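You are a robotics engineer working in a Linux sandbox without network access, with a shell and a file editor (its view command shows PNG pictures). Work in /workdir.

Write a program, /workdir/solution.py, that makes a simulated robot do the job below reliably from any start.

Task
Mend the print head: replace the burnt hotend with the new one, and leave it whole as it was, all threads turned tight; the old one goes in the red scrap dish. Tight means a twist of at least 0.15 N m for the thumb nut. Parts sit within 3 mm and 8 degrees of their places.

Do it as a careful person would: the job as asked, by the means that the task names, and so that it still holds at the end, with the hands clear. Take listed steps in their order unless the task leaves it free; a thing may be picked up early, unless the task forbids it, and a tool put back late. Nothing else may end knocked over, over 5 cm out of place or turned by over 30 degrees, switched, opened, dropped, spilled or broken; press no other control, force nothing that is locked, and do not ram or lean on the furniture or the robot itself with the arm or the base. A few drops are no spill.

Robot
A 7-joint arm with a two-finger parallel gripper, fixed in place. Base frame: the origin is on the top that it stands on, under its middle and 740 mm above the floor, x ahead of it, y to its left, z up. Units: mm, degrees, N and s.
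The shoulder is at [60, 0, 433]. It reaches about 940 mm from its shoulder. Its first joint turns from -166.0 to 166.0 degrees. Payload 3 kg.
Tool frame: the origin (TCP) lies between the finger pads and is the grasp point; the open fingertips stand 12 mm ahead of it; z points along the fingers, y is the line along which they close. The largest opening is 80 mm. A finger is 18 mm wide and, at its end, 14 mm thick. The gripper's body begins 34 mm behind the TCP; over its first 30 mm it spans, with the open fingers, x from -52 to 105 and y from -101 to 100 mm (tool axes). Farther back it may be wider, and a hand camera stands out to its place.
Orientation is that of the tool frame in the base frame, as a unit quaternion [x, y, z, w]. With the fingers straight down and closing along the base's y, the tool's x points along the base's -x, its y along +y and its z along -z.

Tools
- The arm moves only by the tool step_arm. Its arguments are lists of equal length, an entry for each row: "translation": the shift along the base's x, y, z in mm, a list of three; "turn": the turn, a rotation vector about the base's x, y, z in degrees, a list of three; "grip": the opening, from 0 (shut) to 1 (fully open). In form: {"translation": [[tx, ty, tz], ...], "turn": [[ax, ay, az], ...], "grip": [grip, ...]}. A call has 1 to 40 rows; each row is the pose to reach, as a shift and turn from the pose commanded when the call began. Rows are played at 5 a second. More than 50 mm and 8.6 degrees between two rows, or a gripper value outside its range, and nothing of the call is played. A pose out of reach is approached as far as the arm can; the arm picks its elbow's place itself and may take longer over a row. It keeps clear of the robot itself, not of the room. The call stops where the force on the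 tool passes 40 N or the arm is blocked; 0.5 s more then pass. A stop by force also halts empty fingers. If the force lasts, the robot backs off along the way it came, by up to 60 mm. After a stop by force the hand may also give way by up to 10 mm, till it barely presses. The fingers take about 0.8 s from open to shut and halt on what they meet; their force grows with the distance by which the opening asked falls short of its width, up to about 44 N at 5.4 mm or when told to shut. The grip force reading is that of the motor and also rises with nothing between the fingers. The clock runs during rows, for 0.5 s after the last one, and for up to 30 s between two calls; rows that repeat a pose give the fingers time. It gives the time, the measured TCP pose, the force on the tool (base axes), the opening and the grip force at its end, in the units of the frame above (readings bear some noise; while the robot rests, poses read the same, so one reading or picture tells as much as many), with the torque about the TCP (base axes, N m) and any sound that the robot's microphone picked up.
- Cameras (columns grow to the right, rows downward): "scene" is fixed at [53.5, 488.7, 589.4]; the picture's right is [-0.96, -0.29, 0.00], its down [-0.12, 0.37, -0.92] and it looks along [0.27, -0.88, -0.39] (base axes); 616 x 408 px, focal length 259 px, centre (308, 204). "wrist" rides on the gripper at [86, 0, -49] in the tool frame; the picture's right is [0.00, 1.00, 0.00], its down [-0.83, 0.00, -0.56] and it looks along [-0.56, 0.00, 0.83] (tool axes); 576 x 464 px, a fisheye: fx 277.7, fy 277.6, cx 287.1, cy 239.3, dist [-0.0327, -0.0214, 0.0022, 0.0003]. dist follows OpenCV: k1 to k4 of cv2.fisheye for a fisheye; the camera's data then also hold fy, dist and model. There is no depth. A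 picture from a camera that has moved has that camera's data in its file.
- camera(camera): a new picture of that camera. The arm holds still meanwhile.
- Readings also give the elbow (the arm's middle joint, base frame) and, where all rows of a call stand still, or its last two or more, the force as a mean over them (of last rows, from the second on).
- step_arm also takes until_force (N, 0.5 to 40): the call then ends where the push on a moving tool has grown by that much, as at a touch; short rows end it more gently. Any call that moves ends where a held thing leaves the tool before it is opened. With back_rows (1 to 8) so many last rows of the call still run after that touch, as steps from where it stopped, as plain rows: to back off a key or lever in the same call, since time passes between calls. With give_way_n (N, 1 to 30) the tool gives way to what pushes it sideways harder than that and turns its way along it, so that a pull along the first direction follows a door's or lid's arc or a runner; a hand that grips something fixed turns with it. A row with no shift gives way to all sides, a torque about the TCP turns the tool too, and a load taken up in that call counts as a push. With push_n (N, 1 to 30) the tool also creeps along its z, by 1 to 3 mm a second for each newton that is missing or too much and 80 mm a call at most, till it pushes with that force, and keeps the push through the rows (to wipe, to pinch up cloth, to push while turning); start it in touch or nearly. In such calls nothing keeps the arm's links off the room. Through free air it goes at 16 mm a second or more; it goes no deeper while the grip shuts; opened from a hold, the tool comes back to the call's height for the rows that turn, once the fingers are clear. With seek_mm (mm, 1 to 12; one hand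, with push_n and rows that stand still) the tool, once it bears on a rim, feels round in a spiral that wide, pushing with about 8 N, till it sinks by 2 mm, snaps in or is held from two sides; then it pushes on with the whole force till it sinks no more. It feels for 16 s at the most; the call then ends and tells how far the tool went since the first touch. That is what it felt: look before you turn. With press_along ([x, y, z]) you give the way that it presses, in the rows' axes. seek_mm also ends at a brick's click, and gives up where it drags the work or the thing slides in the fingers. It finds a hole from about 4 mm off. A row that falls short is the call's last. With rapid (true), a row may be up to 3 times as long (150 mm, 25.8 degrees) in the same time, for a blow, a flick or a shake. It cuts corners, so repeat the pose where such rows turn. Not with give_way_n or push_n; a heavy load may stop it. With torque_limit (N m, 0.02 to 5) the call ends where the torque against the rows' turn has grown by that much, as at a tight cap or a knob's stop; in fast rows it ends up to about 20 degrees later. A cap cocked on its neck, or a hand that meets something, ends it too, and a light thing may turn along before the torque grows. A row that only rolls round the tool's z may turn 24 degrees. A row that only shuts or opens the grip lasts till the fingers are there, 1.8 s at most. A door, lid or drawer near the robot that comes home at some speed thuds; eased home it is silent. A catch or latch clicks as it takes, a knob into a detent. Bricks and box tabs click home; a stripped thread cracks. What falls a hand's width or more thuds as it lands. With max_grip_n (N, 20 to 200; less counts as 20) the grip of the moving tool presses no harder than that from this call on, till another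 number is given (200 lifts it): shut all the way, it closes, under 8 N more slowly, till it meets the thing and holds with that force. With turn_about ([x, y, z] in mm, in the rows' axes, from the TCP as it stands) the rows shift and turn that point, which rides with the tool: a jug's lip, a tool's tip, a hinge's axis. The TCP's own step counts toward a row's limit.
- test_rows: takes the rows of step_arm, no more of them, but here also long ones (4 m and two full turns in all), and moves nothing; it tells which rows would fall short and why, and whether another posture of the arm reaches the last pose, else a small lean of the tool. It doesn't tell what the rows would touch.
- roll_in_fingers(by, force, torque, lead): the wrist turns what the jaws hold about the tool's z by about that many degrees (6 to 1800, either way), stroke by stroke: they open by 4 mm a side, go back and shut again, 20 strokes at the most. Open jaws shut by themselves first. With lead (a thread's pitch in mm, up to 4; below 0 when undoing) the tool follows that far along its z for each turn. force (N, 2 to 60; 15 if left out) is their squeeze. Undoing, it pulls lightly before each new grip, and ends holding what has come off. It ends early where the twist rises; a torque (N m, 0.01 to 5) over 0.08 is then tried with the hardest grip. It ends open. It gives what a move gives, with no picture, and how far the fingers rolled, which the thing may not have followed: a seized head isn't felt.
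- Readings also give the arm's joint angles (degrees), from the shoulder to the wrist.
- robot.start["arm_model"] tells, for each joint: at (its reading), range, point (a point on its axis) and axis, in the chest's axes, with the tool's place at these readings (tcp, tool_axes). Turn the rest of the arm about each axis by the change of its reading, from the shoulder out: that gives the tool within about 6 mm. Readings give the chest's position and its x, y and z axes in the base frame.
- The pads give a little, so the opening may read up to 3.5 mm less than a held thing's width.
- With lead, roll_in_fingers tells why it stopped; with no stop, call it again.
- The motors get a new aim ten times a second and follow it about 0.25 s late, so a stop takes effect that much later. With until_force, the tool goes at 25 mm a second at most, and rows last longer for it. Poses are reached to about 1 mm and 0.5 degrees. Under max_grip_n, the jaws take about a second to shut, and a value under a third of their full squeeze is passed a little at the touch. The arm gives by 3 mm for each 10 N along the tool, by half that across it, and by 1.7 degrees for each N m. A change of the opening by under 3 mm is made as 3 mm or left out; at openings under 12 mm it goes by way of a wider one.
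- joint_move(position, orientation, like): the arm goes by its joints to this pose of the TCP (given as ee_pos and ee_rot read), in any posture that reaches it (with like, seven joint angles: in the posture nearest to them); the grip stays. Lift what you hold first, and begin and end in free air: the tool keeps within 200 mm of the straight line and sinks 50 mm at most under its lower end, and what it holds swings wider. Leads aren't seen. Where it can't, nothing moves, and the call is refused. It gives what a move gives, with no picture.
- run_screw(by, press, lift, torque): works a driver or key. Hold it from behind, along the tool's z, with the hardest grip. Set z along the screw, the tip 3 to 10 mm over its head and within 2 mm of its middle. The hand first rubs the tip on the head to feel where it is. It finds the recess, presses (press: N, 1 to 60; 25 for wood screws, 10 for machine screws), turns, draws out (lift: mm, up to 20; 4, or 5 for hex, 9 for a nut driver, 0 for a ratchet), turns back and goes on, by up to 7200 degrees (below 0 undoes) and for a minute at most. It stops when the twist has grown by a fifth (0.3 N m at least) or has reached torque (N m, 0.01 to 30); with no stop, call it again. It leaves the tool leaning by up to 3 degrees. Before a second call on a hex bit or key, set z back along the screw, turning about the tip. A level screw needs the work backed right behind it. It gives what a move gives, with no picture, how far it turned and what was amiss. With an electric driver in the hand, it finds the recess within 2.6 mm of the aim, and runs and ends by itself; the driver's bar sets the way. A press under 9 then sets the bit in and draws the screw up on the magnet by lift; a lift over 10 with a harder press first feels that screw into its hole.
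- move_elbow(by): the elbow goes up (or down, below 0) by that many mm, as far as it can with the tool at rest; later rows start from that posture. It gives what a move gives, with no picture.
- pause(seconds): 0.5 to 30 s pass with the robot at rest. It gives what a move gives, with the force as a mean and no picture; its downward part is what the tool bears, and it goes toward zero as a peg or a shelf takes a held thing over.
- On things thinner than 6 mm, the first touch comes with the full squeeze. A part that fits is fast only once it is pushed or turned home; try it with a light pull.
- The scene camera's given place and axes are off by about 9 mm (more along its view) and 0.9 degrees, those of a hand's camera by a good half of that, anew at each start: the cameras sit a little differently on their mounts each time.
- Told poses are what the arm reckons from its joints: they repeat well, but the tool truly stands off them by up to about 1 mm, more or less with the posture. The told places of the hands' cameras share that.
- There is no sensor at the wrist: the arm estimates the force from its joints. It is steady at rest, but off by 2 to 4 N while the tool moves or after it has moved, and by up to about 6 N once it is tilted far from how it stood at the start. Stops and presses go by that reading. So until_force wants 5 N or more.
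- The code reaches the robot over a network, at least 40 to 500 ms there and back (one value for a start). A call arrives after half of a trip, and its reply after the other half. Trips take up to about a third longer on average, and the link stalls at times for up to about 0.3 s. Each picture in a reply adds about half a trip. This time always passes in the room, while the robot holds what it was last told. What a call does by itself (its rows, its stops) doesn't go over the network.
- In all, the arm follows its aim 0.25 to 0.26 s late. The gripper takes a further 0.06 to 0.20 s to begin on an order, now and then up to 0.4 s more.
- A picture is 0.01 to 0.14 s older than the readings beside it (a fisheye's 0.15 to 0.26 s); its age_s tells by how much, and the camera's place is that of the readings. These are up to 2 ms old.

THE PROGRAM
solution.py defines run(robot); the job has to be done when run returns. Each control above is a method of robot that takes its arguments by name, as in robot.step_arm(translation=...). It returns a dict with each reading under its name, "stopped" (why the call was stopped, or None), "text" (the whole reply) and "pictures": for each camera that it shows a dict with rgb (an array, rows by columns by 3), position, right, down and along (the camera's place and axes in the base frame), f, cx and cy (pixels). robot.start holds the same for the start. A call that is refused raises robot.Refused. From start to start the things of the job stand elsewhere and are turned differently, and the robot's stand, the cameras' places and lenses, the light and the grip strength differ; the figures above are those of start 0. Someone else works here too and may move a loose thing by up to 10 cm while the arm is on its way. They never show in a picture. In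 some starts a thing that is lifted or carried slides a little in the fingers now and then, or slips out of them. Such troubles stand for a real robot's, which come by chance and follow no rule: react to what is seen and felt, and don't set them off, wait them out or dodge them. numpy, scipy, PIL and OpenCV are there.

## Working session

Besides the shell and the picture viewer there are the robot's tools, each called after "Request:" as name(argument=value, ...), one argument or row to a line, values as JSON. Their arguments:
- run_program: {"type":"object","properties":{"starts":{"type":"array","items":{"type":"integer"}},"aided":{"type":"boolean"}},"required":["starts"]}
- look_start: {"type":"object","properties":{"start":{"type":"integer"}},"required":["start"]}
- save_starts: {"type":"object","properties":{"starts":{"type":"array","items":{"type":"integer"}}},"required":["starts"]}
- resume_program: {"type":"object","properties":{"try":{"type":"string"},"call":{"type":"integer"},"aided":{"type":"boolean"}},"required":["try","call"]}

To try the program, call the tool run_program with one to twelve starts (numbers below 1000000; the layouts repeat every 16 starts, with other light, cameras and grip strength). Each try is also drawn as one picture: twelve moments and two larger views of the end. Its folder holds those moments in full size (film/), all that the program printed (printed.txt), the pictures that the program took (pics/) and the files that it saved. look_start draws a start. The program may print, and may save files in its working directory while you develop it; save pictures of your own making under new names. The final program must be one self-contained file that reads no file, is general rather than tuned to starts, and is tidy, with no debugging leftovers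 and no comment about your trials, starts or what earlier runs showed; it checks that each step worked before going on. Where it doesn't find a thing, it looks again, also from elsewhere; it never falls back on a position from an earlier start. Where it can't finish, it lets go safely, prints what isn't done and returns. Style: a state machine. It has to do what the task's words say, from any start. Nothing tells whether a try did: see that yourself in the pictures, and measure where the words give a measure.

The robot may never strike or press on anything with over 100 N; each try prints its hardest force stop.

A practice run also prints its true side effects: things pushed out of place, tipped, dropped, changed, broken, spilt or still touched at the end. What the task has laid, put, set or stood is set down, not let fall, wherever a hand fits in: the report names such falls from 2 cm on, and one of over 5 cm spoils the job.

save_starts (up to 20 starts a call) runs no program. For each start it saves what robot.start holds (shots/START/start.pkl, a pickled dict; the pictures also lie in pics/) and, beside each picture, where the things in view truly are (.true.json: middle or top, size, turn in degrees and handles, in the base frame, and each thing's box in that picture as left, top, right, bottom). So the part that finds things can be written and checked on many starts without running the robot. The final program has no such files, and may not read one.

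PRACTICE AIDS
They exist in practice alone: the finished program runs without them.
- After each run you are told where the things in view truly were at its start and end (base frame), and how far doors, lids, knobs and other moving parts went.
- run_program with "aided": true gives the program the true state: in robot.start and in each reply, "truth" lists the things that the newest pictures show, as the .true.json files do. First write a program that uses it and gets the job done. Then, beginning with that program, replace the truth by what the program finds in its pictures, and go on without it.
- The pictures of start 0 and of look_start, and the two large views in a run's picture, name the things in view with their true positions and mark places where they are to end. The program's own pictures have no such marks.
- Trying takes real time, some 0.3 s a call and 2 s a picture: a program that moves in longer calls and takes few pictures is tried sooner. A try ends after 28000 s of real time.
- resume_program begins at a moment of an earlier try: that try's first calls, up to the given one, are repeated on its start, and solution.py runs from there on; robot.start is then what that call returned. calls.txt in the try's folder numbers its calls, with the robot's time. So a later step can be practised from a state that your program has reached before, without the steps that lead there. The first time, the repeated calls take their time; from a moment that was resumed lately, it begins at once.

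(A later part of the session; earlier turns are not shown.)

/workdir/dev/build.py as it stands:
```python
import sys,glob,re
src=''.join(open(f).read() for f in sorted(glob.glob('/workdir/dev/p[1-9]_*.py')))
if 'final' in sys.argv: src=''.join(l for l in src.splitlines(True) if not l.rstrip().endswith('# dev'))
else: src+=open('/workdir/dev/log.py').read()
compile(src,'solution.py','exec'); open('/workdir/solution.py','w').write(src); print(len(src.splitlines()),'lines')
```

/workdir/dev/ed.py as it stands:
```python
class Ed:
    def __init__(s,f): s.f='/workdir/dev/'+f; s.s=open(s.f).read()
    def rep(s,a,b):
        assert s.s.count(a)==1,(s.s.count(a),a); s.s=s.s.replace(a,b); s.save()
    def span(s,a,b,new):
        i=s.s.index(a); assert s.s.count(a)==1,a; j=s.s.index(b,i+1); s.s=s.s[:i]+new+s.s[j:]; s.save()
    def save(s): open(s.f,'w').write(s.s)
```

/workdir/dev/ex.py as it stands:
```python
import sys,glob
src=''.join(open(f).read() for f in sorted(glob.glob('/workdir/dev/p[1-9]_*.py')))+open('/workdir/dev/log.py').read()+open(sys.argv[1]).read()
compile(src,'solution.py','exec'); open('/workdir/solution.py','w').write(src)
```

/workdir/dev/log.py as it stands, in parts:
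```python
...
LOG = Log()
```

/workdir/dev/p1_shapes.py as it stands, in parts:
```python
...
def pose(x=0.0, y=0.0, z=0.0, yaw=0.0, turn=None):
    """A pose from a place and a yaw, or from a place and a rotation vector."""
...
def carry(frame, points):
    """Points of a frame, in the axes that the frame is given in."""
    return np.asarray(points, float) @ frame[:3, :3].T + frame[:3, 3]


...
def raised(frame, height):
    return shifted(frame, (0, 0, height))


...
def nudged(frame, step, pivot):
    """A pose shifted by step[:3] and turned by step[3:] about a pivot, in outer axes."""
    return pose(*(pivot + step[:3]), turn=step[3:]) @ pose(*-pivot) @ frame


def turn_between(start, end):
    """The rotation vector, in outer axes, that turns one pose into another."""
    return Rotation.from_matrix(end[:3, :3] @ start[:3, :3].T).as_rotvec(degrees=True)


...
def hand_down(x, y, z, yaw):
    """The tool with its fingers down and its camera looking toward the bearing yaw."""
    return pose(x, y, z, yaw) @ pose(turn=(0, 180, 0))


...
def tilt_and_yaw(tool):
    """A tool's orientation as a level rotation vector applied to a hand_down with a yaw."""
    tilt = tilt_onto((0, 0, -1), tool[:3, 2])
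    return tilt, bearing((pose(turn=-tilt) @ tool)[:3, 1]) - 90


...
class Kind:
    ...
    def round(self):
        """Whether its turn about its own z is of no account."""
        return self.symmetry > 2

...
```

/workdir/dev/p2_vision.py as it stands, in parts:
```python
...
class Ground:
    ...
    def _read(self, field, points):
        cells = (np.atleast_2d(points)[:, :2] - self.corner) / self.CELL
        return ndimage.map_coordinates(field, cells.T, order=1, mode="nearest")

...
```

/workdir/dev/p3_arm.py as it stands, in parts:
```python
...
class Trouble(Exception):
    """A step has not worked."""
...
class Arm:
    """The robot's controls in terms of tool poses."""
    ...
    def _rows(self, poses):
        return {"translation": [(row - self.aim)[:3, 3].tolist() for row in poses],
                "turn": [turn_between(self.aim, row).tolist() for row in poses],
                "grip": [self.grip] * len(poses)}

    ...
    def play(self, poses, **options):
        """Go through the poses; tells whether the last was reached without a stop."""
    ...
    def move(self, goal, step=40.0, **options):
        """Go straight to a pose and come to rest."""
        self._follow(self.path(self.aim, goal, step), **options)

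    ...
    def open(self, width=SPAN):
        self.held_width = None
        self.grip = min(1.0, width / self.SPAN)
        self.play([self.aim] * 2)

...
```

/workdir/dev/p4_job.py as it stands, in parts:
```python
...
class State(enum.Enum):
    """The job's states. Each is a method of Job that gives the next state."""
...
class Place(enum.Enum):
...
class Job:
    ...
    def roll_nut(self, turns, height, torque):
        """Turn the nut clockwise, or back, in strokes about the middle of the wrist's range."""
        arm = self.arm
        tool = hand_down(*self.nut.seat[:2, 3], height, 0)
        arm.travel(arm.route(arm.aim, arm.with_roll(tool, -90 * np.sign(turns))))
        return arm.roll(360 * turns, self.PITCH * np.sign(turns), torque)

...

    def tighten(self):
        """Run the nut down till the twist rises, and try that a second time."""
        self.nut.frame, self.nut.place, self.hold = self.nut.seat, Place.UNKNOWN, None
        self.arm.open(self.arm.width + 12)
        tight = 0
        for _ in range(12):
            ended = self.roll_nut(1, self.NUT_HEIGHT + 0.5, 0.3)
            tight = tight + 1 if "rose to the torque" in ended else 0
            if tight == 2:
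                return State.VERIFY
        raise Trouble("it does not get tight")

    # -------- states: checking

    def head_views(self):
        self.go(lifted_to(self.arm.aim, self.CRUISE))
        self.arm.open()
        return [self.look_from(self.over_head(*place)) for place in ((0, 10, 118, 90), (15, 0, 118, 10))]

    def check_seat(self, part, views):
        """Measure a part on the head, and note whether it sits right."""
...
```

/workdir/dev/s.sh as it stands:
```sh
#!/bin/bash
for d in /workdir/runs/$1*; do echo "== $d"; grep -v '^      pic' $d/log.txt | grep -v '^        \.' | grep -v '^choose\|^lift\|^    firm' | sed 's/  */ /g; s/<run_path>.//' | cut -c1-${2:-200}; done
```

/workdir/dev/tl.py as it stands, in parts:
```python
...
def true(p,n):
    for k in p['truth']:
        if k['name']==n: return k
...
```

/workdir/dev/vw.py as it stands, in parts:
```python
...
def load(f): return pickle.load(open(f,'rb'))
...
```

```bash
cd /workdir/dev && cat > e_torque.py <<'E'


def run(robot):
    LOG.call = lambda *a: None
    arm = Arm.__new__(Arm); arm.robot = robot; arm.held_width = None
    arm._read(robot.start); arm.aim = arm.tool; arm.grip = 0.5
    head = pose(145.98, 490.62, 0, 45.05)
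    yaw = tilt_and_yaw(arm.tool)[1]
    nut = carry(head, (20.1, 24.2, 0))
    arm.move(hand_down(*nut[:2], 140, yaw)); arm.move(hand_down(*nut[:2], 91, yaw), step=5)
    arm.grip = 0.0; arm.play([arm.aim] * 8, max_grip_n=200)
    start = arm.aim
    def show(k):
        r = robot.pause(seconds=0.5); arm._read(r)
        print(k, "turned", round(turn_between(start, arm.tool)[2], 2), "moment", r["moment"], "w", arm.width)
    show(0)
    for k in [0.3 * i for i in range(1, 11)] + [4, 5, 7, 10, 15, 20, 30, 45]:
        arm.play([nudged(start, np.array([0, 0, 0, 0, 0, k]), start[:3, 3])] * 2); show(round(k, 1))
E
python ex.py e_torque.py
```

```text
(no output)
```

Request:
resume_program(
  try="033_start10",
  call=306,
  aided=true,
)

```text
start 10: the program ran to its end; ended at 830 s after 40 calls; force stops 0; side effects: ph nut is still touched; picture: runs/034_start10/film.png
truly, at the start (base frame, mm): new hotend middle [59.0, 417.0, 11.0], turned 114.0 degrees; hotend clamp middle [128.0, 508.0, 67.0], turned 45.0 degrees; thumb nut middle [143.0, 522.0, 78.0], turned 45.0 degrees; fan duct middle [149.0, 487.0, 55.0], turned 45.0 degrees; burnt hotend middle [145.0, 491.0, 50.0], turned 45.0 degrees; red scrap dish inside top [267.0, 583.0, 4.0], turned 59.0 degrees; leaflet middle [-54.0, 608.0, 133.0], turned 48.0 degrees
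truly, at the end (base frame, mm): new hotend middle [145.0, 491.0, 50.0], turned 45.0 degrees; hotend clamp middle [129.0, 508.0, 67.0], turned 45.0 degrees; thumb nut middle [143.0, 522.0, 78.0], turned -107.0 degrees; fan duct middle [149.0, 487.0, 55.0], turned 45.0 degrees; burnt hotend middle [264.0, 583.0, 15.0], turned 30.0 degrees; red scrap dish inside top [267.0, 583.0, 4.0], turned 59.0 degrees; red scrap dish middle [267.0, 583.0, 14.0], turned 59.0 degrees; leaflet middle [-54.0, 608.0, 133.0], turned 48.0 degrees
0 turned 0.11 moment [0.03, -0.12, 0.2] w 22.8
0.3 turned 0.11 moment [-0.19, 0.25, 0.26] w 22.8
0.6 turned 0.15 moment [0.03, -0.12, 0.08] w 22.8
0.9 turned 0.72 moment [-0.21, 0.18, 0.11] w 22.8
1.2 turned 0.87 moment [-0.22, 0.23, 0.13] w 22.8
1.5 turned 1.34 moment [-0.03, -0.07, -0.14] w 22.8
1.8 turned 1.49 moment [0.02, -0.07, -0.08] w 22.8
2.1 turned 1.96 moment [-0.3, 0.15, -0.08] w 22.8
2.4 turned 1.96 moment [-0.3, 0.19, 0.08] w 22.8
2.7 turned 2.47 moment [-0.22, 0.09, 0.11] w 22.8
3.0 turned 2.58 moment [0.09, -0.17, -0.08] w 22.8
4 turned 3.7 moment [-0.34, 0.14, -0.15] w 22.8
5 turned 4.68 moment [-0.11, -0.06, -0.14] w 22.8
7 turned 6.6 moment [-0.16, 0.04, -0.17] w 22.8
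10 turned 9.5 moment [-0.25, 0.02, -0.22] w 22.8
15 turned 14.51 moment [-0.32, -0.02, -0.18] w 22.8
20 turned 19.71 moment [-0.05, 0.03, -0.23] w 22.8
30 turned 29.49 moment [-0.32, 0.19, -0.03] w 22.8
45 turned 44.55 moment [-0.23, -0.05, -0.04] w 22.8
```

```bash
cd /workdir/dev && cat > e_torque.py <<'E'


def run(robot):
    LOG.call = lambda *a: None
    arm = Arm.__new__(Arm); arm.robot = robot; arm.held_width = None
    arm._read(robot.start); arm.aim = arm.tool; arm.grip = 0.5
    head = pose(145.98, 490.62, 0, 45.05)
    yaw = tilt_and_yaw(arm.tool)[1]
    nut = carry(head, (20.1, 24.2, 0))
    arm.move(hand_down(*nut[:2], 140, yaw)); arm.move(hand_down(*nut[:2], 91, yaw + 8), step=5)
    arm.grip = 0.0; arm.play([arm.aim] * 8, max_grip_n=200)
    start = arm.aim
    def to(k, n):
        a = turn_between(start, arm.aim)[2]
        r = robot.step_arm(**arm._rows([nudged(start, np.array([0, 0, 0, 0, 0, a + (k - a) * min(1, (i + 1) / n)]), start[:3, 3]) for i in range(n + 2)]))
        arm.aim = nudged(start, np.array([0, 0, 0, 0, 0, k]), start[:3, 3]); arm._read(r)
        print(k, "turned", round(turn_between(start, arm.tool)[2], 2), "moment", r["moment"][2], "w", arm.width, [l for l in r["text"].split("\n") if l.startswith("sound")])
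    for k in range(5, 71, 5): to(k, 2)
    for k in range(65, -121, -5): to(k, 2)
E
python ex.py e_torque.py
```

```text
(no output)
```

Request:
resume_program(
  try="033_start10",
  call=306,
  aided=true,
)

```text
start 10: the program ran to its end; ended at 866 s after 55 calls; force stops 0; side effects: ph nut is still touched; picture: runs/035_start10/film.png
truly, at the start (base frame, mm): new hotend middle [59.0, 417.0, 11.0], turned 114.0 degrees; hotend clamp middle [128.0, 508.0, 67.0], turned 45.0 degrees; thumb nut middle [143.0, 522.0, 78.0], turned 45.0 degrees; fan duct middle [149.0, 487.0, 55.0], turned 45.0 degrees; burnt hotend middle [145.0, 491.0, 50.0], turned 45.0 degrees; red scrap dish inside top [267.0, 583.0, 4.0], turned 59.0 degrees; leaflet middle [-54.0, 608.0, 133.0], turned 48.0 degrees
truly, at the end (base frame, mm): new hotend middle [145.0, 491.0, 50.0], turned 45.0 degrees; hotend clamp middle [129.0, 508.0, 67.0], turned 45.0 degrees; thumb nut middle [143.0, 522.0, 78.0], turned -155.0 degrees; fan duct middle [149.0, 487.0, 55.0], turned 45.0 degrees; burnt hotend middle [264.0, 583.0, 15.0], turned 30.0 degrees; red scrap dish inside top [267.0, 583.0, 4.0], turned 59.0 degrees; red scrap dish middle [267.0, 583.0, 14.0], turned 59.0 degrees; leaflet middle [-54.0, 608.0, 133.0], turned 48.0 degrees; stepper motor middle [511.0, 663.0, 31.0], turned 35.0 degrees
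5 turned 4.62 moment -0.2 w 22.8 []
10 turned 9.37 moment -0.19 w 23.2 []
15 turned 14.41 moment -0.17 w 23.2 []
20 turned 19.64 moment -0.15 w 23.2 []
25 turned 24.61 moment -0.05 w 23.2 []
30 turned 29.44 moment -0.14 w 23.2 []
35 turned 34.6 moment 0.04 w 23.2 []
40 turned 39.76 moment 0.02 w 23.2 []
45 turned 44.58 moment -0.06 w 23.2 []
50 turned 49.88 moment -0.09 w 23.2 []
55 turned 54.5 moment -0.03 w 23.2 []
60 turned 59.62 moment 0.04 w 22.8 []
65 turned 64.68 moment -0.1 w 22.8 []
70 turned 69.44 moment -0.19 w 23.2 []
65 turned 64.91 moment 0.04 w 23.2 []
60 turned 59.98 moment 0.04 w 23.2 []
55 turned 54.5 moment -0.04 w 22.8 []
50 turned 49.64 moment -0.09 w 22.8 []
45 turned 44.93 moment -0.03 w 22.8 []
40 turned 39.65 moment -0.12 w 22.8 []
35 turned 34.95 moment 0.12 w 22.8 []
30 turned 30.01 moment 0.0 w 22.8 []
25 turned 25.07 moment 0.06 w 22.8 []
20 turned 19.99 moment 0.03 w 22.8 []
15 turned 15.22 moment 0.07 w 22.8 []
10 turned 10.21 moment 0.28 w 22.8 []
5 turned 5.09 moment 0.0 w 22.8 []
0 turned 0.3 moment 0.16 w 22.8 []
-5 turned -4.91 moment 0.19 w 22.8 []
-10 turned -9.75 moment 0.11 w 22.8 []
-15 turned -14.67 moment 0.08 w 23.2 []
-20 turned -19.54 moment 0.01 w 23.2 []
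-25 turned -25.03 moment 0.04 w 23.2 []
-30 turned -30.24 moment 0.01 w 23.2 []
-35 turned -35.03 moment 0.0 w 22.8 []
-40 turned -39.69 moment 0.05 w 22.8 []
-45 turned -44.9 moment 0.16 w 23.2 []
-50 turned -50.01 moment 0.14 w 23.2 []
-55 turned -55.12 moment 0.29 w 23.2 []
-60 turned -60.14 moment -0.07 w 23.2 []
-65 turned -65.03 moment 0.03 w 23.2 []
-70 turned -70.17 moment 0.19 w 22.8 []
-75 turned -74.78 moment 0.26 w 23.2 []
-80 turned -79.99 moment 0.22 w 23.2 []
-85 turned -85.02 moment 0.13 w 23.2 []
-90 turned -89.95 moment 0.03 w 23.2 []
-95 turned -95.02 moment -0.03 w 23.2 []
-100 turned -99.9 moment 0.14 w 22.8 []
-105 turned -104.9 moment 0.06 w 22.8 []
-110 turned -109.62 moment 0.22 w 23.2 []
-115 turned -114.84 moment 0.29 w 23.2 []
-120 turned -120.02 moment 0.25 w 23.2 []
```

```bash
cd /workdir/dev && cat > e_torque.py <<'E'


def run(robot):
    LOG.call = lambda *a: None
    arm = Arm.__new__(Arm); arm.robot = robot; arm.held_width = None
    arm._read(robot.start); arm.aim = arm.tool; arm.grip = 0.5
    head = pose(145.98, 490.62, 0, 45.05)
    yaw = tilt_and_yaw(arm.tool)[1]
    nut = carry(head, (20.1, 24.2, 0))
    home = hand_down(*nut[:2], 92, yaw + 8)
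    arm.move(raised(home, 50)); arm.move(home, step=5)
    def angle():
        r = robot.camera(camera="wrist")
        return [t for t in r["truth"] if "nut" in t["name"]]
    print(angle())
    def ang(): return [v for k, v in angle()[0].items() if "turn" in k]
    def plain(by, limit, n):
        arm.grip = 0.5; arm.play([arm.aim] * 2); arm.move(home)
        arm.grip = 0.0; arm.play([arm.aim] * 8, max_grip_n=200)
        rows = [nudged(home, np.array([0, 0, 0, 0, 0, by * (i + 1) / n]), home[:3, 3]) for i in range(n)]
        r = robot.step_arm(**arm._rows(rows), **({"torque_limit": limit} if limit else {})); arm._read(r); arm.aim = arm.tool if arm.stopped else rows[-1]
        print("plain", by, limit, "turned", round(turn_between(home, arm.tool)[2], 1), r["moment"][2], r["grip_force"], arm.stopped[:70], ang())
    def roll(by, torque):
        arm.grip = 0.5; arm.play([arm.aim] * 2); arm.move(home)
        r = robot.roll_in_fingers(by=by, force=50, lead=0.8, torque=torque); arm._read(r); arm.aim = arm.tool
        print("roll", by, torque, [l for l in r["text"].split("\n") if "rolled" in l or "sound" in l], arm.stopped, ang())
    plain(60, None, 10)
    for limit in (0.1, 0.15, 0.2, 0.25, 0.3, 0.35, 0.4, 0.5, 0.6, 0.8):
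        plain(-70, limit, 40)
    plain(70, None, 10)
    for torque in (0.1, 0.15, 0.2, 0.25, 0.3, 0.4, 0.5, 0.7, 1.0):
        roll(90, torque)
E
python ex.py e_torque.py
```

```text
(no output)
```

Request:
resume_program(
  try="033_start10",
  call=306,
  aided=true,
)

```text
start 10: the program ran to its end; ended at 1033 s after 99 calls; force stops 0; side effects: none; picture: runs/036_start10/film.png
truly, at the start (base frame, mm): new hotend middle [59.0, 417.0, 11.0], turned 114.0 degrees; hotend clamp middle [128.0, 508.0, 67.0], turned 45.0 degrees; thumb nut middle [143.0, 522.0, 78.0], turned 45.0 degrees; fan duct middle [149.0, 487.0, 55.0], turned 45.0 degrees; burnt hotend middle [145.0, 491.0, 50.0], turned 45.0 degrees; red scrap dish inside top [267.0, 583.0, 4.0], turned 59.0 degrees; leaflet middle [-54.0, 608.0, 133.0], turned 48.0 degrees
truly, at the end (base frame, mm): new hotend middle [145.0, 491.0, 50.0], turned 45.0 degrees; hotend clamp middle [129.0, 508.0, 67.0], turned 45.0 degrees; thumb nut middle [143.0, 522.0, 78.0], turned -154.0 degrees; fan duct middle [149.0, 487.0, 55.0], turned 45.0 degrees; burnt hotend middle [264.0, 583.0, 15.0], turned 30.0 degrees; red scrap dish inside top [267.0, 583.0, 4.0], turned 59.0 degrees; red scrap dish middle [267.0, 583.0, 14.0], turned 59.0 degrees; leaflet middle [-54.0, 608.0, 133.0], turned 48.0 degrees; stepper motor middle [511.0, 663.0, 31.0], turned 35.0 degrees
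[{'name': 'thumb nut', 'centre': [143.0, 522.0, 78.0], 'size': [24.0, 24.0, 20.0], 'yaw': -147.0, 'tilt': 0, 'foot_top_z': [68.0, 88.0]}]
plain 60 None turned 59.6 0.0 30.9  []
plain -70 0.1 turned -26.7 -0.04 30.7 stopped in row 17: the torque grew by the amount asked; the commanded  []
plain -70 0.15 turned -14.4 -0.16 31.3 stopped in row 10: the torque grew by the amount asked; the commanded  []
plain -70 0.2 turned -0.7 -0.13 30.9 stopped in row 3: the torque grew by the amount asked; the commanded p []
plain -70 0.25 turned -29.1 -0.18 31.1 stopped in row 18: the torque grew by the amount asked; the commanded  []
plain -70 0.3 turned -1.1 -0.18 31.2 stopped in row 3: the torque grew by the amount asked; the commanded p []
plain -70 0.35 turned -2.2 -0.2 31.1 stopped in row 3: the torque grew by the amount asked; the commanded p []
plain -70 0.4 turned -4.9 0.04 31.7 stopped in row 4: the torque grew by the amount asked; the commanded p []
plain -70 0.5 turned -69.4 0.17 31.0  []
plain -70 0.6 turned -13.7 -0.16 30.8 stopped in row 9: the torque grew by the amount asked; the commanded p []
plain -70 0.8 turned -69.6 0.06 31.1  []
plain 70 None turned 70.3 -0.1 30.8  []
roll 90 0.1 ['fingers rolled: 2.0'] the twist at the wrist rose to the torque asked for []
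roll 90 0.15 ['fingers rolled: 2.0'] the twist at the wrist rose to the torque asked for []
roll 90 0.2 ['fingers rolled: 2.0'] the twist at the wrist rose to the torque asked for []
roll 90 0.25 ['fingers rolled: 2.0'] the twist at the wrist rose to the torque asked for []
roll 90 0.3 ['fingers rolled: 2.0'] the twist at the wrist rose to the torque asked for []
roll 90 0.4 ['fingers rolled: 2.0'] the twist at the wrist rose to the torque asked for []
roll 90 0.5 ['fingers rolled: 90.0']  []
roll 90 0.7 ['fingers rolled: 90.0']  []
roll 90 1.0 ['fingers rolled: 90.0']  []
```

```bash
cd /workdir/dev && sed -i 's/if "turn" in k\]/if k == "yaw"]/' e_torque.py && python ex.py e_torque.py
```

```text
(no output)
```

Request:
resume_program(
  try="033_start10",
  call=306,
  aided=true,
)

```text
start 10: the program ran to its end; ended at 1042 s after 99 calls; force stops 0; side effects: none; picture: runs/037_start10/film.png
truly, at the start (base frame, mm): new hotend middle [59.0, 417.0, 11.0], turned 114.0 degrees; hotend clamp middle [128.0, 508.0, 67.0], turned 45.0 degrees; thumb nut middle [143.0, 522.0, 78.0], turned 45.0 degrees; fan duct middle [149.0, 487.0, 55.0], turned 45.0 degrees; burnt hotend middle [145.0, 491.0, 50.0], turned 45.0 degrees; red scrap dish inside top [267.0, 583.0, 4.0], turned 59.0 degrees; leaflet middle [-54.0, 608.0, 133.0], turned 48.0 degrees
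truly, at the end (base frame, mm): new hotend middle [145.0, 491.0, 50.0], turned 45.0 degrees; hotend clamp middle [129.0, 508.0, 67.0], turned 45.0 degrees; thumb nut middle [143.0, 522.0, 78.0], turned -155.0 degrees; fan duct middle [149.0, 487.0, 55.0], turned 45.0 degrees; burnt hotend middle [264.0, 583.0, 15.0], turned 30.0 degrees; red scrap dish inside top [267.0, 583.0, 4.0], turned 59.0 degrees; red scrap dish middle [267.0, 583.0, 14.0], turned 59.0 degrees; leaflet middle [-54.0, 608.0, 133.0], turned 48.0 degrees; stepper motor middle [511.0, 663.0, 31.0], turned 35.0 degrees
[{'name': 'thumb nut', 'centre': [143.0, 522.0, 78.0], 'size': [24.0, 24.0, 20.0], 'yaw': -147.0, 'tilt': 0, 'foot_top_z': [68.0, 88.0]}]
plain 60 None turned 59.6 0.0 30.9  [-87.0]
plain -70 0.1 turned -26.7 -0.04 30.7 stopped in row 17: the torque grew by the amount asked; the commanded  [-112.0]
plain -70 0.15 turned -17.1 -0.19 31.3 stopped in row 12: the torque grew by the amount asked; the commanded  [-128.0]
plain -70 0.2 turned -0.3 0.0 30.9 stopped in row 2: the torque grew by the amount asked; the commanded p [-129.0]
plain -70 0.25 turned -29.8 0.06 30.9 stopped in row 18: the torque grew by the amount asked; the commanded  [-139.0]
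plain -70 0.3 turned -0.8 -0.25 31.2 stopped in row 2: the torque grew by the amount asked; the commanded p [-141.0]
plain -70 0.35 turned -0.8 -0.23 31.1 stopped in row 3: the torque grew by the amount asked; the commanded p [-141.0]
plain -70 0.4 turned -2.5 -0.03 30.6 stopped in row 3: the torque grew by the amount asked; the commanded p [-142.0]
plain -70 0.5 turned -69.8 0.13 31.0  [-152.0]
plain -70 0.6 turned -69.6 -0.03 30.7  [-156.0]
plain -70 0.8 turned -69.8 0.07 30.7  [-159.0]
plain 70 None turned 69.9 -0.03 30.7  [-105.0]
roll 90 0.1 ['fingers rolled: 2.0'] the twist at the wrist rose to the torque asked for [-123.0]
roll 90 0.15 ['fingers rolled: 1.0'] the twist at the wrist rose to the torque asked for [-117.0]
roll 90 0.2 ['fingers rolled: 8.0'] the twist at the wrist rose to the torque asked for [-132.0]
roll 90 0.25 ['fingers rolled: 31.0'] the twist at the wrist rose to the torque asked for [-150.0]
roll 90 0.3 ['fingers rolled: 2.0'] the twist at the wrist rose to the torque asked for [-150.0]
roll 90 0.4 ['fingers rolled: 90.0']  [-152.0]
roll 90 0.5 ['fingers rolled: 90.0']  [-153.0]
roll 90 0.7 ['fingers rolled: 90.0']  [-154.0]
roll 90 1.0 ['fingers rolled: 90.0']  [-155.0]
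```

```bash
cd /workdir/runs && for f in 02[0-9]*/log.txt 03[0-3]*/log.txt; do awk -v f=$f '/^tighten/{on=1; s=""} on&&/rolled/{r=$NF; t=($0~/torque asked/)?"T":(($0~/w [0-9.]+  fingers/)?"":"?"); s=s" "r t} on&&/^(verify|recover)/{print f, s; on=0}' $f; done; grep -h "rolled" 0[23]*/log.txt | sed 's/.* w [0-9.]* //; s/fingers rolled.*//' | sort | uniq -c
```

```text
025_start14/log.txt  360.0 360.0 360.0 360.0 360.0 234.0T 1.0T
026_start0/log.txt  360.0 360.0 360.0 360.0 360.0 226.0T 2.0T
026_start2/log.txt  360.0 360.0 360.0 360.0 360.0 226.0T 2.0T
027_start1/log.txt  360.0 360.0 360.0 360.0 360.0 226.0T 2.0T
027_start10/log.txt  360.0 360.0 360.0 360.0 360.0 332.0T 22.0T
027_start3/log.txt  360.0 360.0 360.0 360.0 360.0 213.0T 1.0T
027_start5/log.txt  360.0 360.0 360.0 360.0 360.0 219.0T 2.0T
027_start8/log.txt  360.0 360.0 360.0 360.0 360.0 226.0T 2.0T
027_start9/log.txt  360.0 360.0 360.0 360.0 360.0 233.0T 2.0T
028_start11/log.txt  360.0 360.0 360.0 360.0 360.0 226.0T 2.0T
028_start12/log.txt  360.0 360.0 360.0 360.0 360.0 226.0T 2.0T
028_start13/log.txt  360.0 360.0 360.0 360.0 360.0 213.0T 1.0T
028_start15/log.txt  360.0 360.0 360.0 360.0 360.0 213.0T 1.0T
028_start16/log.txt  360.0 360.0 360.0 360.0 360.0 226.0T 1.0T
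028_start4/log.txt  360.0 360.0 360.0 360.0 360.0 360.0 360.0 360.0 360.0 360.0 360.0 360.0
028_start6/log.txt  360.0 360.0 360.0 360.0 360.0 226.0T 2.0T
032_start4/log.txt  360.0 360.0 360.0 360.0 360.0 213.0T 2.0T
033_start10/log.txt  360.0 360.0 360.0 360.0 360.0 226.0T 11.0T
033_start13/log.txt  360.0 360.0 360.0 360.0 360.0 213.0T 1.0T
033_start4/log.txt  360.0 360.0 360.0 360.0 360.0 213.0T 2.0T
033_start6/log.txt  360.0 360.0 360.0 360.0 360.0 226.0T 1.0T
    219  
     39 it has come off its thread and is still held 
     40 the twist at the wrist rose to the torque asked for 
```

```bash
cd /workdir/dev && cat > /workdir/solution.py <<'E'
import numpy as np
def run(robot):
    r = robot.step_arm(translation=[[0,0,0]]*10, turn=[[0,0,0]]*10, grip=[0]*10, max_grip_n=200)
    print("grip", r["grip_force"], "w", r["width"], [round(float(p["rgb"].mean())) for p in robot.start["pictures"].values()], "lens", robot.start["pictures"]["wrist"]["f"])
E
./s.sh 028_start4 200 | grep -v 'reviewed\|0.0 0.0 UNSURE' | sed -n '/^insert thumb/,$p' | head -30
```

```text
insert thumb nut call 198 t 503.9
 held thumb nut [ 0.18 0.06 -0.18 0.28 0.05 0.02] vs usual [ 0.57 0.07 -0.54 0.31 -0.1 -0.14] 0.7 0.89 
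 tried [-0.03 0.02 -0.02 -0.01] -> [-0.02 -0.23 1.56 -0.02] [ 1.1 -0.3 -1.7]
 pull 4.0 [ 1.8 -0.6 -0.2]
 tried [-0.03 0.02 -0.02 -0.01] -> [-0.72 -0.51 1.96 0.24] [2.9 2. 0.2]
 pull 3.8 [ 0.3 -0.3 -2. ]
 tried [-0.03 0.02 -0.02 -0.01] -> [-0.22 -0.99 1.26 0.03] [ 1.7 -0.2 0. ]
 pull 2.4 [-3.6 -1.2 -2.8]
 tried [-0.03 0.02 -0.02 -0.01] -> [ 0.72 -1.01 1.56 -0.23] [ 1.1 0.2 -0.3]
 pull 3.2 [-2.6 -2. -1.7]
 tried [-0.03 0.02 -0.02 -0.01] -> [0.77 0.52 4.36 0.03] [ 1.3 -0.5 0.6]
 pull 3.6 [ 1.1 -0.9 -1.6]
 tried [-0.03 0.02 -0.02 -0.01] -> [0.08 1.16 3.96 0.24] [ 1.6 -1.9 -0.3]
 pull 2.0 [ 2.1 -3.8 -2. ]
 tried [-0.03 0.02 -0.02 -0.01] -> [-0.31 0.89 0.66 -0.23] [ 1.9 0. -0.1]
 pull 2.0 [ 2.8 -3.3 -1.6]
 tried [-0.03 0.02 -0.02 -0.01] -> [-1.26 1.25 4.66 -0.23] [ 1.1 -0.8 0.2]
 pull 3.4 [ 1.3 -0.3 -1.1]
 tried [-0.03 0.02 -0.02 -0.01] -> [-0.78 -1.14 4.77 0.13] [ 0.9 -2. 1.3]
 pull 3.3 [ 0.5 -1.1 -0.8]
 tried [-0.03 0.02 -0.02 -0.01] -> [ 1.09 -2.02 4.76 0.13] [ 0.1 -1.4 0.5]
 pull 3.0 [ 0.6 -0.7 0.7]
 tried [-0.03 0.02 -0.02 -0.01] -> [ 2.2 -0.28 4.67 -0.38] [ 0.7 -1.2 0.6]
 pull 3.3 [ 0.6 -0.5 -0.5]
 tried [-0.03 0.02 -0.02 -0.01] -> [ 1.63 1.6 4.57 -0.23] [ 0.9 -0.4 0.9]
 pull 2.9 [ 0.7 -1.6 -0.2]
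 tried [-0.03 0.02 -0.02 -0.01] -> [-0.06 2.37 4.37 0.13] [ 1. -2. 5.5]
 pull 2.9 [ 0.7 -0.5 -1.4]
TROUBLE Trouble: its thread does not take
recover thumb nut call 286 t 694.6
```

Request:
run_program(
  starts=[10,7,4,6,100,101,102,103,104,105,106,107],
  aided=true,
)

```text
start 10: the program ran to its end; ended at 3 s after 1 calls; force stops 0; side effects: none; picture: runs/038_start10/film.png
truly, at the start (base frame, mm): new hotend middle [59.0, 417.0, 11.0], turned 114.0 degrees; hotend clamp middle [128.0, 508.0, 67.0], turned 45.0 degrees; thumb nut middle [143.0, 522.0, 78.0], turned 45.0 degrees; fan duct middle [149.0, 487.0, 55.0], turned 45.0 degrees; burnt hotend middle [145.0, 491.0, 50.0], turned 45.0 degrees; red scrap dish inside top [267.0, 583.0, 4.0], turned 59.0 degrees; leaflet middle [-54.0, 608.0, 133.0], turned 48.0 degrees
truly, at the end (base frame, mm): new hotend middle [59.0, 417.0, 11.0], turned 114.0 degrees; hotend clamp middle [128.0, 508.0, 67.0], turned 45.0 degrees; thumb nut middle [143.0, 522.0, 78.0], turned 45.0 degrees; fan duct middle [149.0, 487.0, 55.0], turned 45.0 degrees; burnt hotend middle [145.0, 491.0, 50.0], turned 45.0 degrees; red scrap dish inside top [267.0, 583.0, 4.0], turned 59.0 degrees; leaflet middle [-54.0, 608.0, 133.0], turned 48.0 degrees
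grip 23.7 w 0.0 [123, 99] lens 277.7

start 7: the program ran to its end; ended at 3 s after 1 calls; force stops 0; side effects: none; picture: runs/038_start7/film.png
truly, at the start (base frame, mm): new hotend middle [219.0, 470.0, 11.0], turned 16.0 degrees; hotend clamp middle [93.0, 543.0, 67.0], turned 45.0 degrees; thumb nut middle [107.0, 557.0, 78.0], turned 45.0 degrees; fan duct middle [114.0, 523.0, 55.0], turned 45.0 degrees; burnt hotend middle [110.0, 526.0, 50.0], turned 45.0 degrees; red scrap dish inside top [261.0, 672.0, 4.0], turned 76.0 degrees
truly, at the end (base frame, mm): new hotend middle [219.0, 470.0, 11.0], turned 16.0 degrees; hotend clamp middle [93.0, 543.0, 67.0], turned 45.0 degrees; thumb nut middle [107.0, 557.0, 78.0], turned 45.0 degrees; fan duct middle [114.0, 523.0, 55.0], turned 45.0 degrees; burnt hotend middle [110.0, 526.0, 50.0], turned 45.0 degrees; red scrap dish inside top [261.0, 672.0, 4.0], turned 76.0 degrees
grip 27.3 w 0.0 [1, 1] lens 277.7

start 4: the program ran to its end; ended at 3 s after 1 calls; force stops 0; side effects: none; picture: runs/038_start4/film.png
truly, at the start (base frame, mm): new hotend middle [166.0, 705.0, 11.0], turned -66.0 degrees; hotend clamp middle [199.0, 649.0, 67.0], turned 45.0 degrees; thumb nut middle [213.0, 663.0, 78.0], turned 45.0 degrees; fan duct middle [220.0, 629.0, 55.0], turned 45.0 degrees; burnt hotend middle [216.0, 632.0, 50.0], turned 45.0 degrees; red scrap dish inside top [348.0, 731.0, 4.0], turned 56.0 degrees
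truly, at the end (base frame, mm): new hotend middle [166.0, 705.0, 11.0], turned -66.0 degrees; hotend clamp middle [199.0, 649.0, 67.0], turned 45.0 degrees; thumb nut middle [213.0, 663.0, 78.0], turned 45.0 degrees; fan duct middle [220.0, 629.0, 55.0], turned 45.0 degrees; burnt hotend middle [216.0, 632.0, 50.0], turned 45.0 degrees; red scrap dish inside top [348.0, 731.0, 4.0], turned 56.0 degrees
grip 28.5 w 0.0 [98, 91] lens 277.7

start 6: the program ran to its end; ended at 3 s after 1 calls; force stops 0; side effects: none; picture: runs/038_start6/film.png
truly, at the start (base frame, mm): new hotend middle [78.0, 475.0, 11.0], turned -159.0 degrees; hotend clamp middle [129.0, 578.0, 67.0], turned 45.0 degrees; thumb nut middle [143.0, 593.0, 78.0], turned 45.0 degrees; fan duct middle [149.0, 558.0, 55.0], turned 45.0 degrees; burnt hotend middle [146.0, 561.0, 50.0], turned 45.0 degrees; red scrap dish inside top [256.0, 642.0, 4.0], turned 62.0 degrees; red scrap dish middle [256.0, 642.0, 14.0], turned 62.0 degrees
truly, at the end (base frame, mm): new hotend middle [78.0, 475.0, 11.0], turned -159.0 degrees; hotend clamp middle [129.0, 578.0, 67.0], turned 45.0 degrees; thumb nut middle [143.0, 593.0, 78.0], turned 45.0 degrees; fan duct middle [149.0, 558.0, 55.0], turned 45.0 degrees; burnt hotend middle [146.0, 561.0, 50.0], turned 45.0 degrees; red scrap dish inside top [256.0, 642.0, 4.0], turned 62.0 degrees; red scrap dish middle [256.0, 642.0, 14.0], turned 62.0 degrees
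grip 22.2 w 0.0 [136, 136] lens 277.7

start 100: the program ran to its end; ended at 3 s after 1 calls; force stops 0; side effects: none; picture: runs/038_start100/film.png
truly, at the start (base frame, mm): new hotend middle [167.0, 705.0, 11.0], turned -66.0 degrees; hotend clamp middle [199.0, 649.0, 67.0], turned 45.0 degrees; thumb nut middle [214.0, 663.0, 78.0], turned 45.0 degrees; fan duct middle [220.0, 629.0, 55.0], turned 45.0 degrees; burnt hotend middle [216.0, 632.0, 50.0], turned 45.0 degrees; red scrap dish inside top [349.0, 731.0, 4.0], turned 56.0 degrees; leaflet middle [-38.0, 758.0, 133.0], turned 40.0 degrees
truly, at the end (base frame, mm): new hotend middle [167.0, 705.0, 11.0], turned -66.0 degrees; hotend clamp middle [199.0, 649.0, 67.0], turned 45.0 degrees; thumb nut middle [214.0, 663.0, 78.0], turned 45.0 degrees; fan duct middle [220.0, 629.0, 55.0], turned 45.0 degrees; burnt hotend middle [216.0, 632.0, 50.0], turned 45.0 degrees; red scrap dish inside top [349.0, 731.0, 4.0], turned 56.0 degrees; leaflet middle [-38.0, 758.0, 133.0], turned 40.0 degrees
grip 27.1 w 0.0 [112, 103] lens 277.7

start 101: the program ran to its end; ended at 3 s after 1 calls; force stops 0; side effects: none; picture: runs/038_start101/film.png
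truly, at the start (base frame, mm): new hotend middle [27.0, 523.0, 11.0], turned -135.0 degrees; hotend clamp middle [164.0, 614.0, 67.0], turned 45.0 degrees; thumb nut middle [178.0, 628.0, 78.0], turned 45.0 degrees; fan duct middle [185.0, 593.0, 55.0], turned 45.0 degrees; burnt hotend middle [181.0, 597.0, 50.0], turned 45.0 degrees; red scrap dish inside top [324.0, 768.0, 4.0], turned 60.0 degrees
truly, at the end (base frame, mm): new hotend middle [27.0, 523.0, 11.0], turned -135.0 degrees; hotend clamp middle [164.0, 614.0, 67.0], turned 45.0 degrees; thumb nut middle [178.0, 628.0, 78.0], turned 45.0 degrees; fan duct middle [185.0, 593.0, 55.0], turned 45.0 degrees; burnt hotend middle [181.0, 597.0, 50.0], turned 45.0 degrees; red scrap dish inside top [324.0, 768.0, 4.0], turned 60.0 degrees
grip 26.9 w 0.0 [102, 95] lens 277.7

start 102: the program ran to its end; ended at 3 s after 1 calls; force stops 0; side effects: none; picture: runs/038_start102/film.png
truly, at the start (base frame, mm): new hotend middle [78.0, 475.0, 11.0], turned -159.0 degrees; hotend clamp middle [128.0, 578.0, 67.0], turned 45.0 degrees; thumb nut middle [143.0, 593.0, 78.0], turned 45.0 degrees; fan duct middle [149.0, 558.0, 55.0], turned 45.0 degrees; burnt hotend middle [145.0, 562.0, 50.0], turned 45.0 degrees; red scrap dish inside top [256.0, 643.0, 4.0], turned 62.0 degrees; leaflet middle [-15.0, 742.0, 133.0], turned 50.0 degrees; red scrap dish middle [256.0, 643.0, 14.0], turned 62.0 degrees
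truly, at the end (base frame, mm): new hotend middle [78.0, 475.0, 11.0], turned -159.0 degrees; hotend clamp middle [128.0, 578.0, 67.0], turned 45.0 degrees; thumb nut middle [143.0, 593.0, 78.0], turned 45.0 degrees; fan duct middle [149.0, 558.0, 55.0], turned 45.0 degrees; burnt hotend middle [145.0, 562.0, 50.0], turned 45.0 degrees; red scrap dish inside top [256.0, 643.0, 4.0], turned 62.0 degrees; leaflet middle [-15.0, 742.0, 133.0], turned 50.0 degrees; red scrap dish middle [256.0, 643.0, 14.0], turned 62.0 degrees
grip 33.5 w 0.0 [137, 100] lens 277.7

start 103: the program ran to its end; ended at 3 s after 1 calls; force stops 0; side effects: none; picture: runs/038_start103/film.png
truly, at the start (base frame, mm): new hotend middle [219.0, 470.0, 11.0], turned 16.0 degrees; hotend clamp middle [93.0, 543.0, 67.0], turned 45.0 degrees; thumb nut middle [107.0, 557.0, 78.0], turned 45.0 degrees; fan duct middle [114.0, 523.0, 55.0], turned 45.0 degrees; burnt hotend middle [110.0, 526.0, 50.0], turned 45.0 degrees; red scrap dish inside top [261.0, 672.0, 4.0], turned 76.0 degrees; red scrap dish middle [261.0, 672.0, 14.0], turned 76.0 degrees
truly, at the end (base frame, mm): new hotend middle [219.0, 470.0, 11.0], turned 16.0 degrees; hotend clamp middle [93.0, 543.0, 67.0], turned 45.0 degrees; thumb nut middle [107.0, 557.0, 78.0], turned 45.0 degrees; fan duct middle [114.0, 523.0, 55.0], turned 45.0 degrees; burnt hotend middle [110.0, 526.0, 50.0], turned 45.0 degrees; red scrap dish inside top [261.0, 672.0, 4.0], turned 76.0 degrees; red scrap dish middle [261.0, 672.0, 14.0], turned 76.0 degrees
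grip 22.8 w 0.0 [136, 137] lens 277.7

start 104: the program ran to its end; ended at 4 s after 1 calls; force stops 0; side effects: none; picture: runs/038_start104/film.png
truly, at the start (base frame, mm): new hotend middle [485.0, 101.0, 11.0], turned -13.0 degrees; hotend clamp middle [600.0, 218.0, 67.0], turned 0.0 degrees; thumb nut middle [620.0, 218.0, 78.0], turned 0.0 degrees; fan duct middle [600.0, 189.0, 55.0], turned 0.0 degrees; burnt hotend middle [600.0, 194.0, 50.0], turned 0.0 degrees; red scrap dish inside top [826.0, 132.0, 4.0], turned 27.0 degrees; leaflet middle [512.0, 406.0, 133.0], turned -6.0 degrees
truly, at the end (base frame, mm): new hotend middle [485.0, 101.0, 11.0], turned -13.0 degrees; hotend clamp middle [600.0, 218.0, 67.0], turned 0.0 degrees; thumb nut middle [620.0, 218.0, 78.0], turned 0.0 degrees; fan duct middle [600.0, 189.0, 55.0], turned 0.0 degrees; burnt hotend middle [600.0, 194.0, 50.0], turned 0.0 degrees; red scrap dish inside top [826.0, 132.0, 4.0], turned 27.0 degrees; leaflet middle [512.0, 406.0, 133.0], turned -6.0 degrees
grip 30.9 w 0.0 [120, 91] lens 277.7

start 105: the program ran to its end; ended at 3 s after 1 calls; force stops 0; side effects: none; picture: runs/038_start105/film.png
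truly, at the start (base frame, mm): new hotend middle [223.0, 346.0, 11.0], turned 100.0 degrees; hotend clamp middle [450.0, 318.0, 67.0], turned 0.0 degrees; thumb nut middle [470.0, 318.0, 78.0], turned 0.0 degrees; fan duct middle [450.0, 289.0, 55.0], turned 0.0 degrees; burnt hotend middle [450.0, 294.0, 50.0], turned 0.0 degrees; red scrap dish inside top [701.0, 201.0, 4.0], turned -29.0 degrees; red scrap dish middle [701.0, 201.0, 14.0], turned -29.0 degrees; stepper motor middle [830.0, 157.0, 31.0], turned -10.0 degrees
truly, at the end (base frame, mm): new hotend middle [223.0, 346.0, 11.0], turned 100.0 degrees; hotend clamp middle [450.0, 318.0, 67.0], turned 0.0 degrees; thumb nut middle [470.0, 318.0, 78.0], turned 0.0 degrees; fan duct middle [450.0, 289.0, 55.0], turned 0.0 degrees; burnt hotend middle [450.0, 294.0, 50.0], turned 0.0 degrees; red scrap dish inside top [701.0, 201.0, 4.0], turned -29.0 degrees; red scrap dish middle [701.0, 201.0, 14.0], turned -29.0 degrees; stepper motor middle [830.0, 157.0, 31.0], turned -10.0 degrees
grip 23.4 w 0.0 [123, 92] lens 277.7

start 106: the program ran to its end; ended at 3 s after 1 calls; force stops 0; side effects: none; picture: runs/038_start106/film.png
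truly, at the start (base frame, mm): new hotend middle [59.0, 417.0, 11.0], turned 114.0 degrees; hotend clamp middle [128.0, 508.0, 67.0], turned 45.0 degrees; thumb nut middle [143.0, 522.0, 78.0], turned 45.0 degrees; fan duct middle [149.0, 487.0, 55.0], turned 45.0 degrees; red scrap dish inside top [267.0, 583.0, 4.0], turned 59.0 degrees; leaflet middle [-54.0, 608.0, 133.0], turned 48.0 degrees; filament spool middle [-510.0, 312.0, 32.0], turned 45.0 degrees
truly, at the end (base frame, mm): new hotend middle [59.0, 417.0, 11.0], turned 114.0 degrees; hotend clamp middle [128.0, 508.0, 67.0], turned 45.0 degrees; thumb nut middle [143.0, 522.0, 78.0], turned 45.0 degrees; fan duct middle [149.0, 487.0, 55.0], turned 45.0 degrees; red scrap dish inside top [267.0, 583.0, 4.0], turned 59.0 degrees; leaflet middle [-54.0, 608.0, 133.0], turned 48.0 degrees; filament spool middle [-510.0, 312.0, 32.0], turned 45.0 degrees
grip 26.8 w 0.0 [128, 101] lens 277.7

start 107: the program ran to its end; ended at 3 s after 1 calls; force stops 0; side effects: none; picture: runs/038_start107/film.png
truly, at the start (base frame, mm): new hotend middle [48.0, 363.0, 11.0], turned 24.0 degrees; hotend clamp middle [128.0, 578.0, 67.0], turned 45.0 degrees; thumb nut middle [143.0, 593.0, 78.0], turned 45.0 degrees; fan duct middle [149.0, 558.0, 55.0], turned 45.0 degrees; burnt hotend middle [145.0, 562.0, 50.0], turned 45.0 degrees; red scrap dish inside top [343.0, 750.0, 4.0], turned 74.0 degrees
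truly, at the end (base frame, mm): new hotend middle [48.0, 363.0, 11.0], turned 24.0 degrees; hotend clamp middle [128.0, 578.0, 67.0], turned 45.0 degrees; thumb nut middle [143.0, 593.0, 78.0], turned 45.0 degrees; fan duct middle [149.0, 558.0, 55.0], turned 45.0 degrees; burnt hotend middle [145.0, 562.0, 50.0], turned 45.0 degrees; red scrap dish inside top [343.0, 750.0, 4.0], turned 74.0 degrees
grip 29.7 w 0.0 [112, 118] lens 277.7
```

```bash
cd /workdir/dev && python - <<'E'
from ed import Ed
e=Ed('p4_job.py')
e.span('''    def tighten(self):''','''    # -------- states: checking''','''    def tighten(self):
        """Run the nut down till the twist rises twice in a row, then give it a last firm turn."""
        self.nut.frame, self.nut.place, self.hold = self.nut.seat, Place.UNKNOWN, None
        self.arm.open(self.arm.width + 12)
        tight = 0
        for _ in range(12):
            ended = self.roll_nut(1, self.NUT_HEIGHT + 0.5, 0.25)
            tight = tight + 1 if "rose to the torque" in ended else 0
            if tight == 2:
                self.roll_nut(0.25, self.NUT_HEIGHT + 0.5, 0.5)
                return State.VERIFY
        raise Trouble("it does not get tight")

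''')
E
python build.py; cd ../runs; grep -H "^    head" 02[5-9]*/log.txt 03*/log.txt | sed 's/  */ /g' | awk '{print $1,$3,$4,$5,$8,$9}' | sort -t_ -k2 -V | awk '{print}' | head -60; python - <<'E'
import glob,json
for d in sorted(glob.glob('/workdir/shots/*'),key=lambda s:int(s.split('/')[-1])):
    for f in glob.glob(d+'/pics/*scene.true.json'):
        t=json.load(open(f)); t=t if isinstance(t,list) else t.get('things',t)
        print(d.split('/')[-1],[(k['name'][:9],k.get('centre',k.get('top')),k.get('yaw')) for k in t if k['name'] in('fan duct',)])
E
```

```text
2110 lines
026_start0/log.txt: [600.08 193.28 0. 0.1 ]
027_start1/log.txt: [180.6 526.2 0. 45.26] mount
026_start1/log.txt: [180.63 526.21 0. 45.2 ]
026_start2/log.txt: [550.37 295.02 -0. 0.4 ]
027_start3/log.txt: [180.39 596.58 -0. 45.19] mount
028_start4/log.txt: [216.9 632.36 0. 45.06] mount
032_start4/log.txt: [216.64 632.18 0. 45.2 ]
033_start4/log.txt: [216.65 632.08 0. 45.08] mount
030_start4/log.txt: [216.73 632.36 0. 45.04] mount
027_start4/log.txt: [216.76 632.25 0. 45.14] mount
026_start4/log.txt: [216.78 632.1 0. 45.27] mount
029_start4/log.txt: [216.88 632.21 0. 45.02] mount
027_start5/log.txt: [180.22 597.13 0. 45.15] mount
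030_start6/log.txt: [145.68 561.4 -0. 44.89] mount
028_start6/log.txt: [145.68 561.44 -0. 45.09] mount
033_start6/log.txt: [145.73 561.36 -0. 45.09] mount
032_start6/log.txt: [145.76 561.53 -0. 45.02] mount
027_start6/log.txt: [145.81 561.39 -0. 45.08] mount
029_start6/log.txt: [145.82 561.44 -0. 44.83] mount
027_start8/log.txt: [599.54 193.5 0. -0.46] mount
027_start9/log.txt: [449.81 294.07 0. -0.11] mount
028_start10/log.txt: [145.89 490.65 0. 44.99] mount
027_start10/log.txt: [145.91 490.62 0. 44.97] mount
030_start10/log.txt: [145.93 490.68 0. 44.96] mount
029_start10/log.txt: [145.95 490.53 0. 44.84] mount
033_start10/log.txt: [145.98 490.62 0. 45.05] mount
032_start10/log.txt: [145.98 490.69 0. 44.76] mount
028_start11/log.txt: [145.79 561.64 0. 45.21] mount
028_start12/log.txt: [181.48 526.52 0. 44.93] mount
033_start13/log.txt: [250.5 596.18 0. 45.15] mount
030_start13/log.txt: [250.38 596.31 0. 45.15] mount
028_start13/log.txt: [250.41 596.24 0. 45.15] mount
029_start13/log.txt: [250.45 596.14 0. 45.34] mount
032_start13/log.txt: [250.55 596.24 0. 45.22] mount
025_start14/log.txt: [450.22 243.54 0. -0.24] mount
028_start15/log.txt: [287.12 560.95 0. 44.98] mount
028_start16/log.txt: [599.81 193.68 -0. 0.05] mount
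0 [('fan duct', [600.0, 189.0, 55.0], 0.0)]
1 [('fan duct', [184.0, 523.0, 55.0], 45.0)]
2 [('fan duct', [550.0, 289.0, 55.0], 0.0)]
3 [('fan duct', [184.0, 593.0, 55.0], 45.0)]
4 [('fan duct', [220.0, 629.0, 55.0], 45.0)]
5 [('fan duct', [184.0, 593.0, 55.0], 45.0)]
6 [('fan duct', [149.0, 558.0, 55.0], 45.0)]
7 [('fan duct', [114.0, 523.0, 55.0], 45.0)]
8 [('fan duct', [600.0, 189.0, 55.0], 0.0)]
9 [('fan duct', [450.0, 289.0, 55.0], 0.0)]
10 [('fan duct', [149.0, 487.0, 55.0], 45.0)]
11 [('fan duct', [149.0, 558.0, 55.0], 45.0)]
12 [('fan duct', [185.0, 523.0, 55.0], 45.0)]
13 [('fan duct', [255.0, 593.0, 55.0], 45.0)]
14 [('fan duct', [450.0, 239.0, 55.0], 0.0)]
15 [('fan duct', [291.0, 558.0, 55.0], 45.0)]
16 [('fan duct', [600.0, 189.0, 55.0], 0.0)]
17 [('fan duct', [185.0, 523.0, 55.0], 45.0)]
18 [('fan duct', [550.0, 289.0, 55.0], 0.0)]
19 [('fan duct', [185.0, 593.0, 55.0], 45.0)]
20 [('fan duct', [220.0, 629.0, 55.0], 45.0)]
21 [('fan duct', [185.0, 593.0, 55.0], 45.0)]
22 [('fan duct', [149.0, 558.0, 55.0], 45.0)]
23 [('fan duct', [114.0, 523.0, 55.0], 45.0)]
24 [('fan duct', [600.0, 189.0, 55.0], 0.0)]
25 [('fan duct', [450.0, 289.0, 55.0], 0.0)]
26 [('fan duct', [149.0, 487.0, 55.0], 45.0)]
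27 [('fan duct', [149.0, 558.0, 55.0], 45.0)]
28 [('fan duct', [185.0, 523.0, 55.0], 45.0)]
29 [('fan duct', [255.0, 593.0, 55.0], 45.0)]
30 [('fan duct', [450.0, 239.0, 55.0], 0.0)]
31 [('fan duct', [290.0, 558.0, 55.0], 45.0)]
39 [('fan duct', [114.0, 523.0, 55.0], 45.0)]
```

```bash
cd /workdir && ls runs/038_start7 runs/038_start7/pics runs/038_start7/film | head -40; python - <<'E'
import cv2,numpy as np,glob,pickle
ims=[]
s=pickle.load(open('/workdir/shots/7/start.pkl','rb'))
for k,p in s['pictures'].items():
    a=p['rgb'].astype(float); print(k,a.mean(),a.std(),a.max(),np.bincount(p['rgb'].ravel())[:12])
    b=cv2.GaussianBlur(a,(0,0),4); print(b.min(),b.max())
    ims.append(cv2.resize(np.clip((b-b.min())/(b.max()-b.min())*255,0,255).astype(np.uint8),(600,440)))
f=cv2.imread('/workdir/runs/038_start7/film.png'); print(f.shape)
ims.append(cv2.resize(f,(600,440))[...,::-1])
cv2.imwrite('/workdir/view/a.png',np.hstack(ims)[...,::-1])
E
```

```text
runs/038_start7:
calls.txt
film
film.png
pics
printed.txt
solution.py

runs/038_start7/film:
00_0s.png
01_0s.png
02_0s.png
03_0s.png
04_0s.png
05_0s.png
06_3s.png
07_3s.png
08_3s.png
09_3s.png
10_3s.png
11_3s.png

runs/038_start7/pics:
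000_scene.json
000_scene.png
000_wrist.json
000_wrist.png
scene 1.444526674306086 1.7053210151510667 12.0 [331673 123558 112098  84001  53731  28875  13030   4903   1578    425
     90     20]
0.6543114190097468 2.555254571530599
wrist 0.9523492377075351 0.9469731150456334 6.0 [313558 271921 163850  46226   5906    323      8]
0.17450102224394373 1.641572733196623
(1000, 1280, 3)
```

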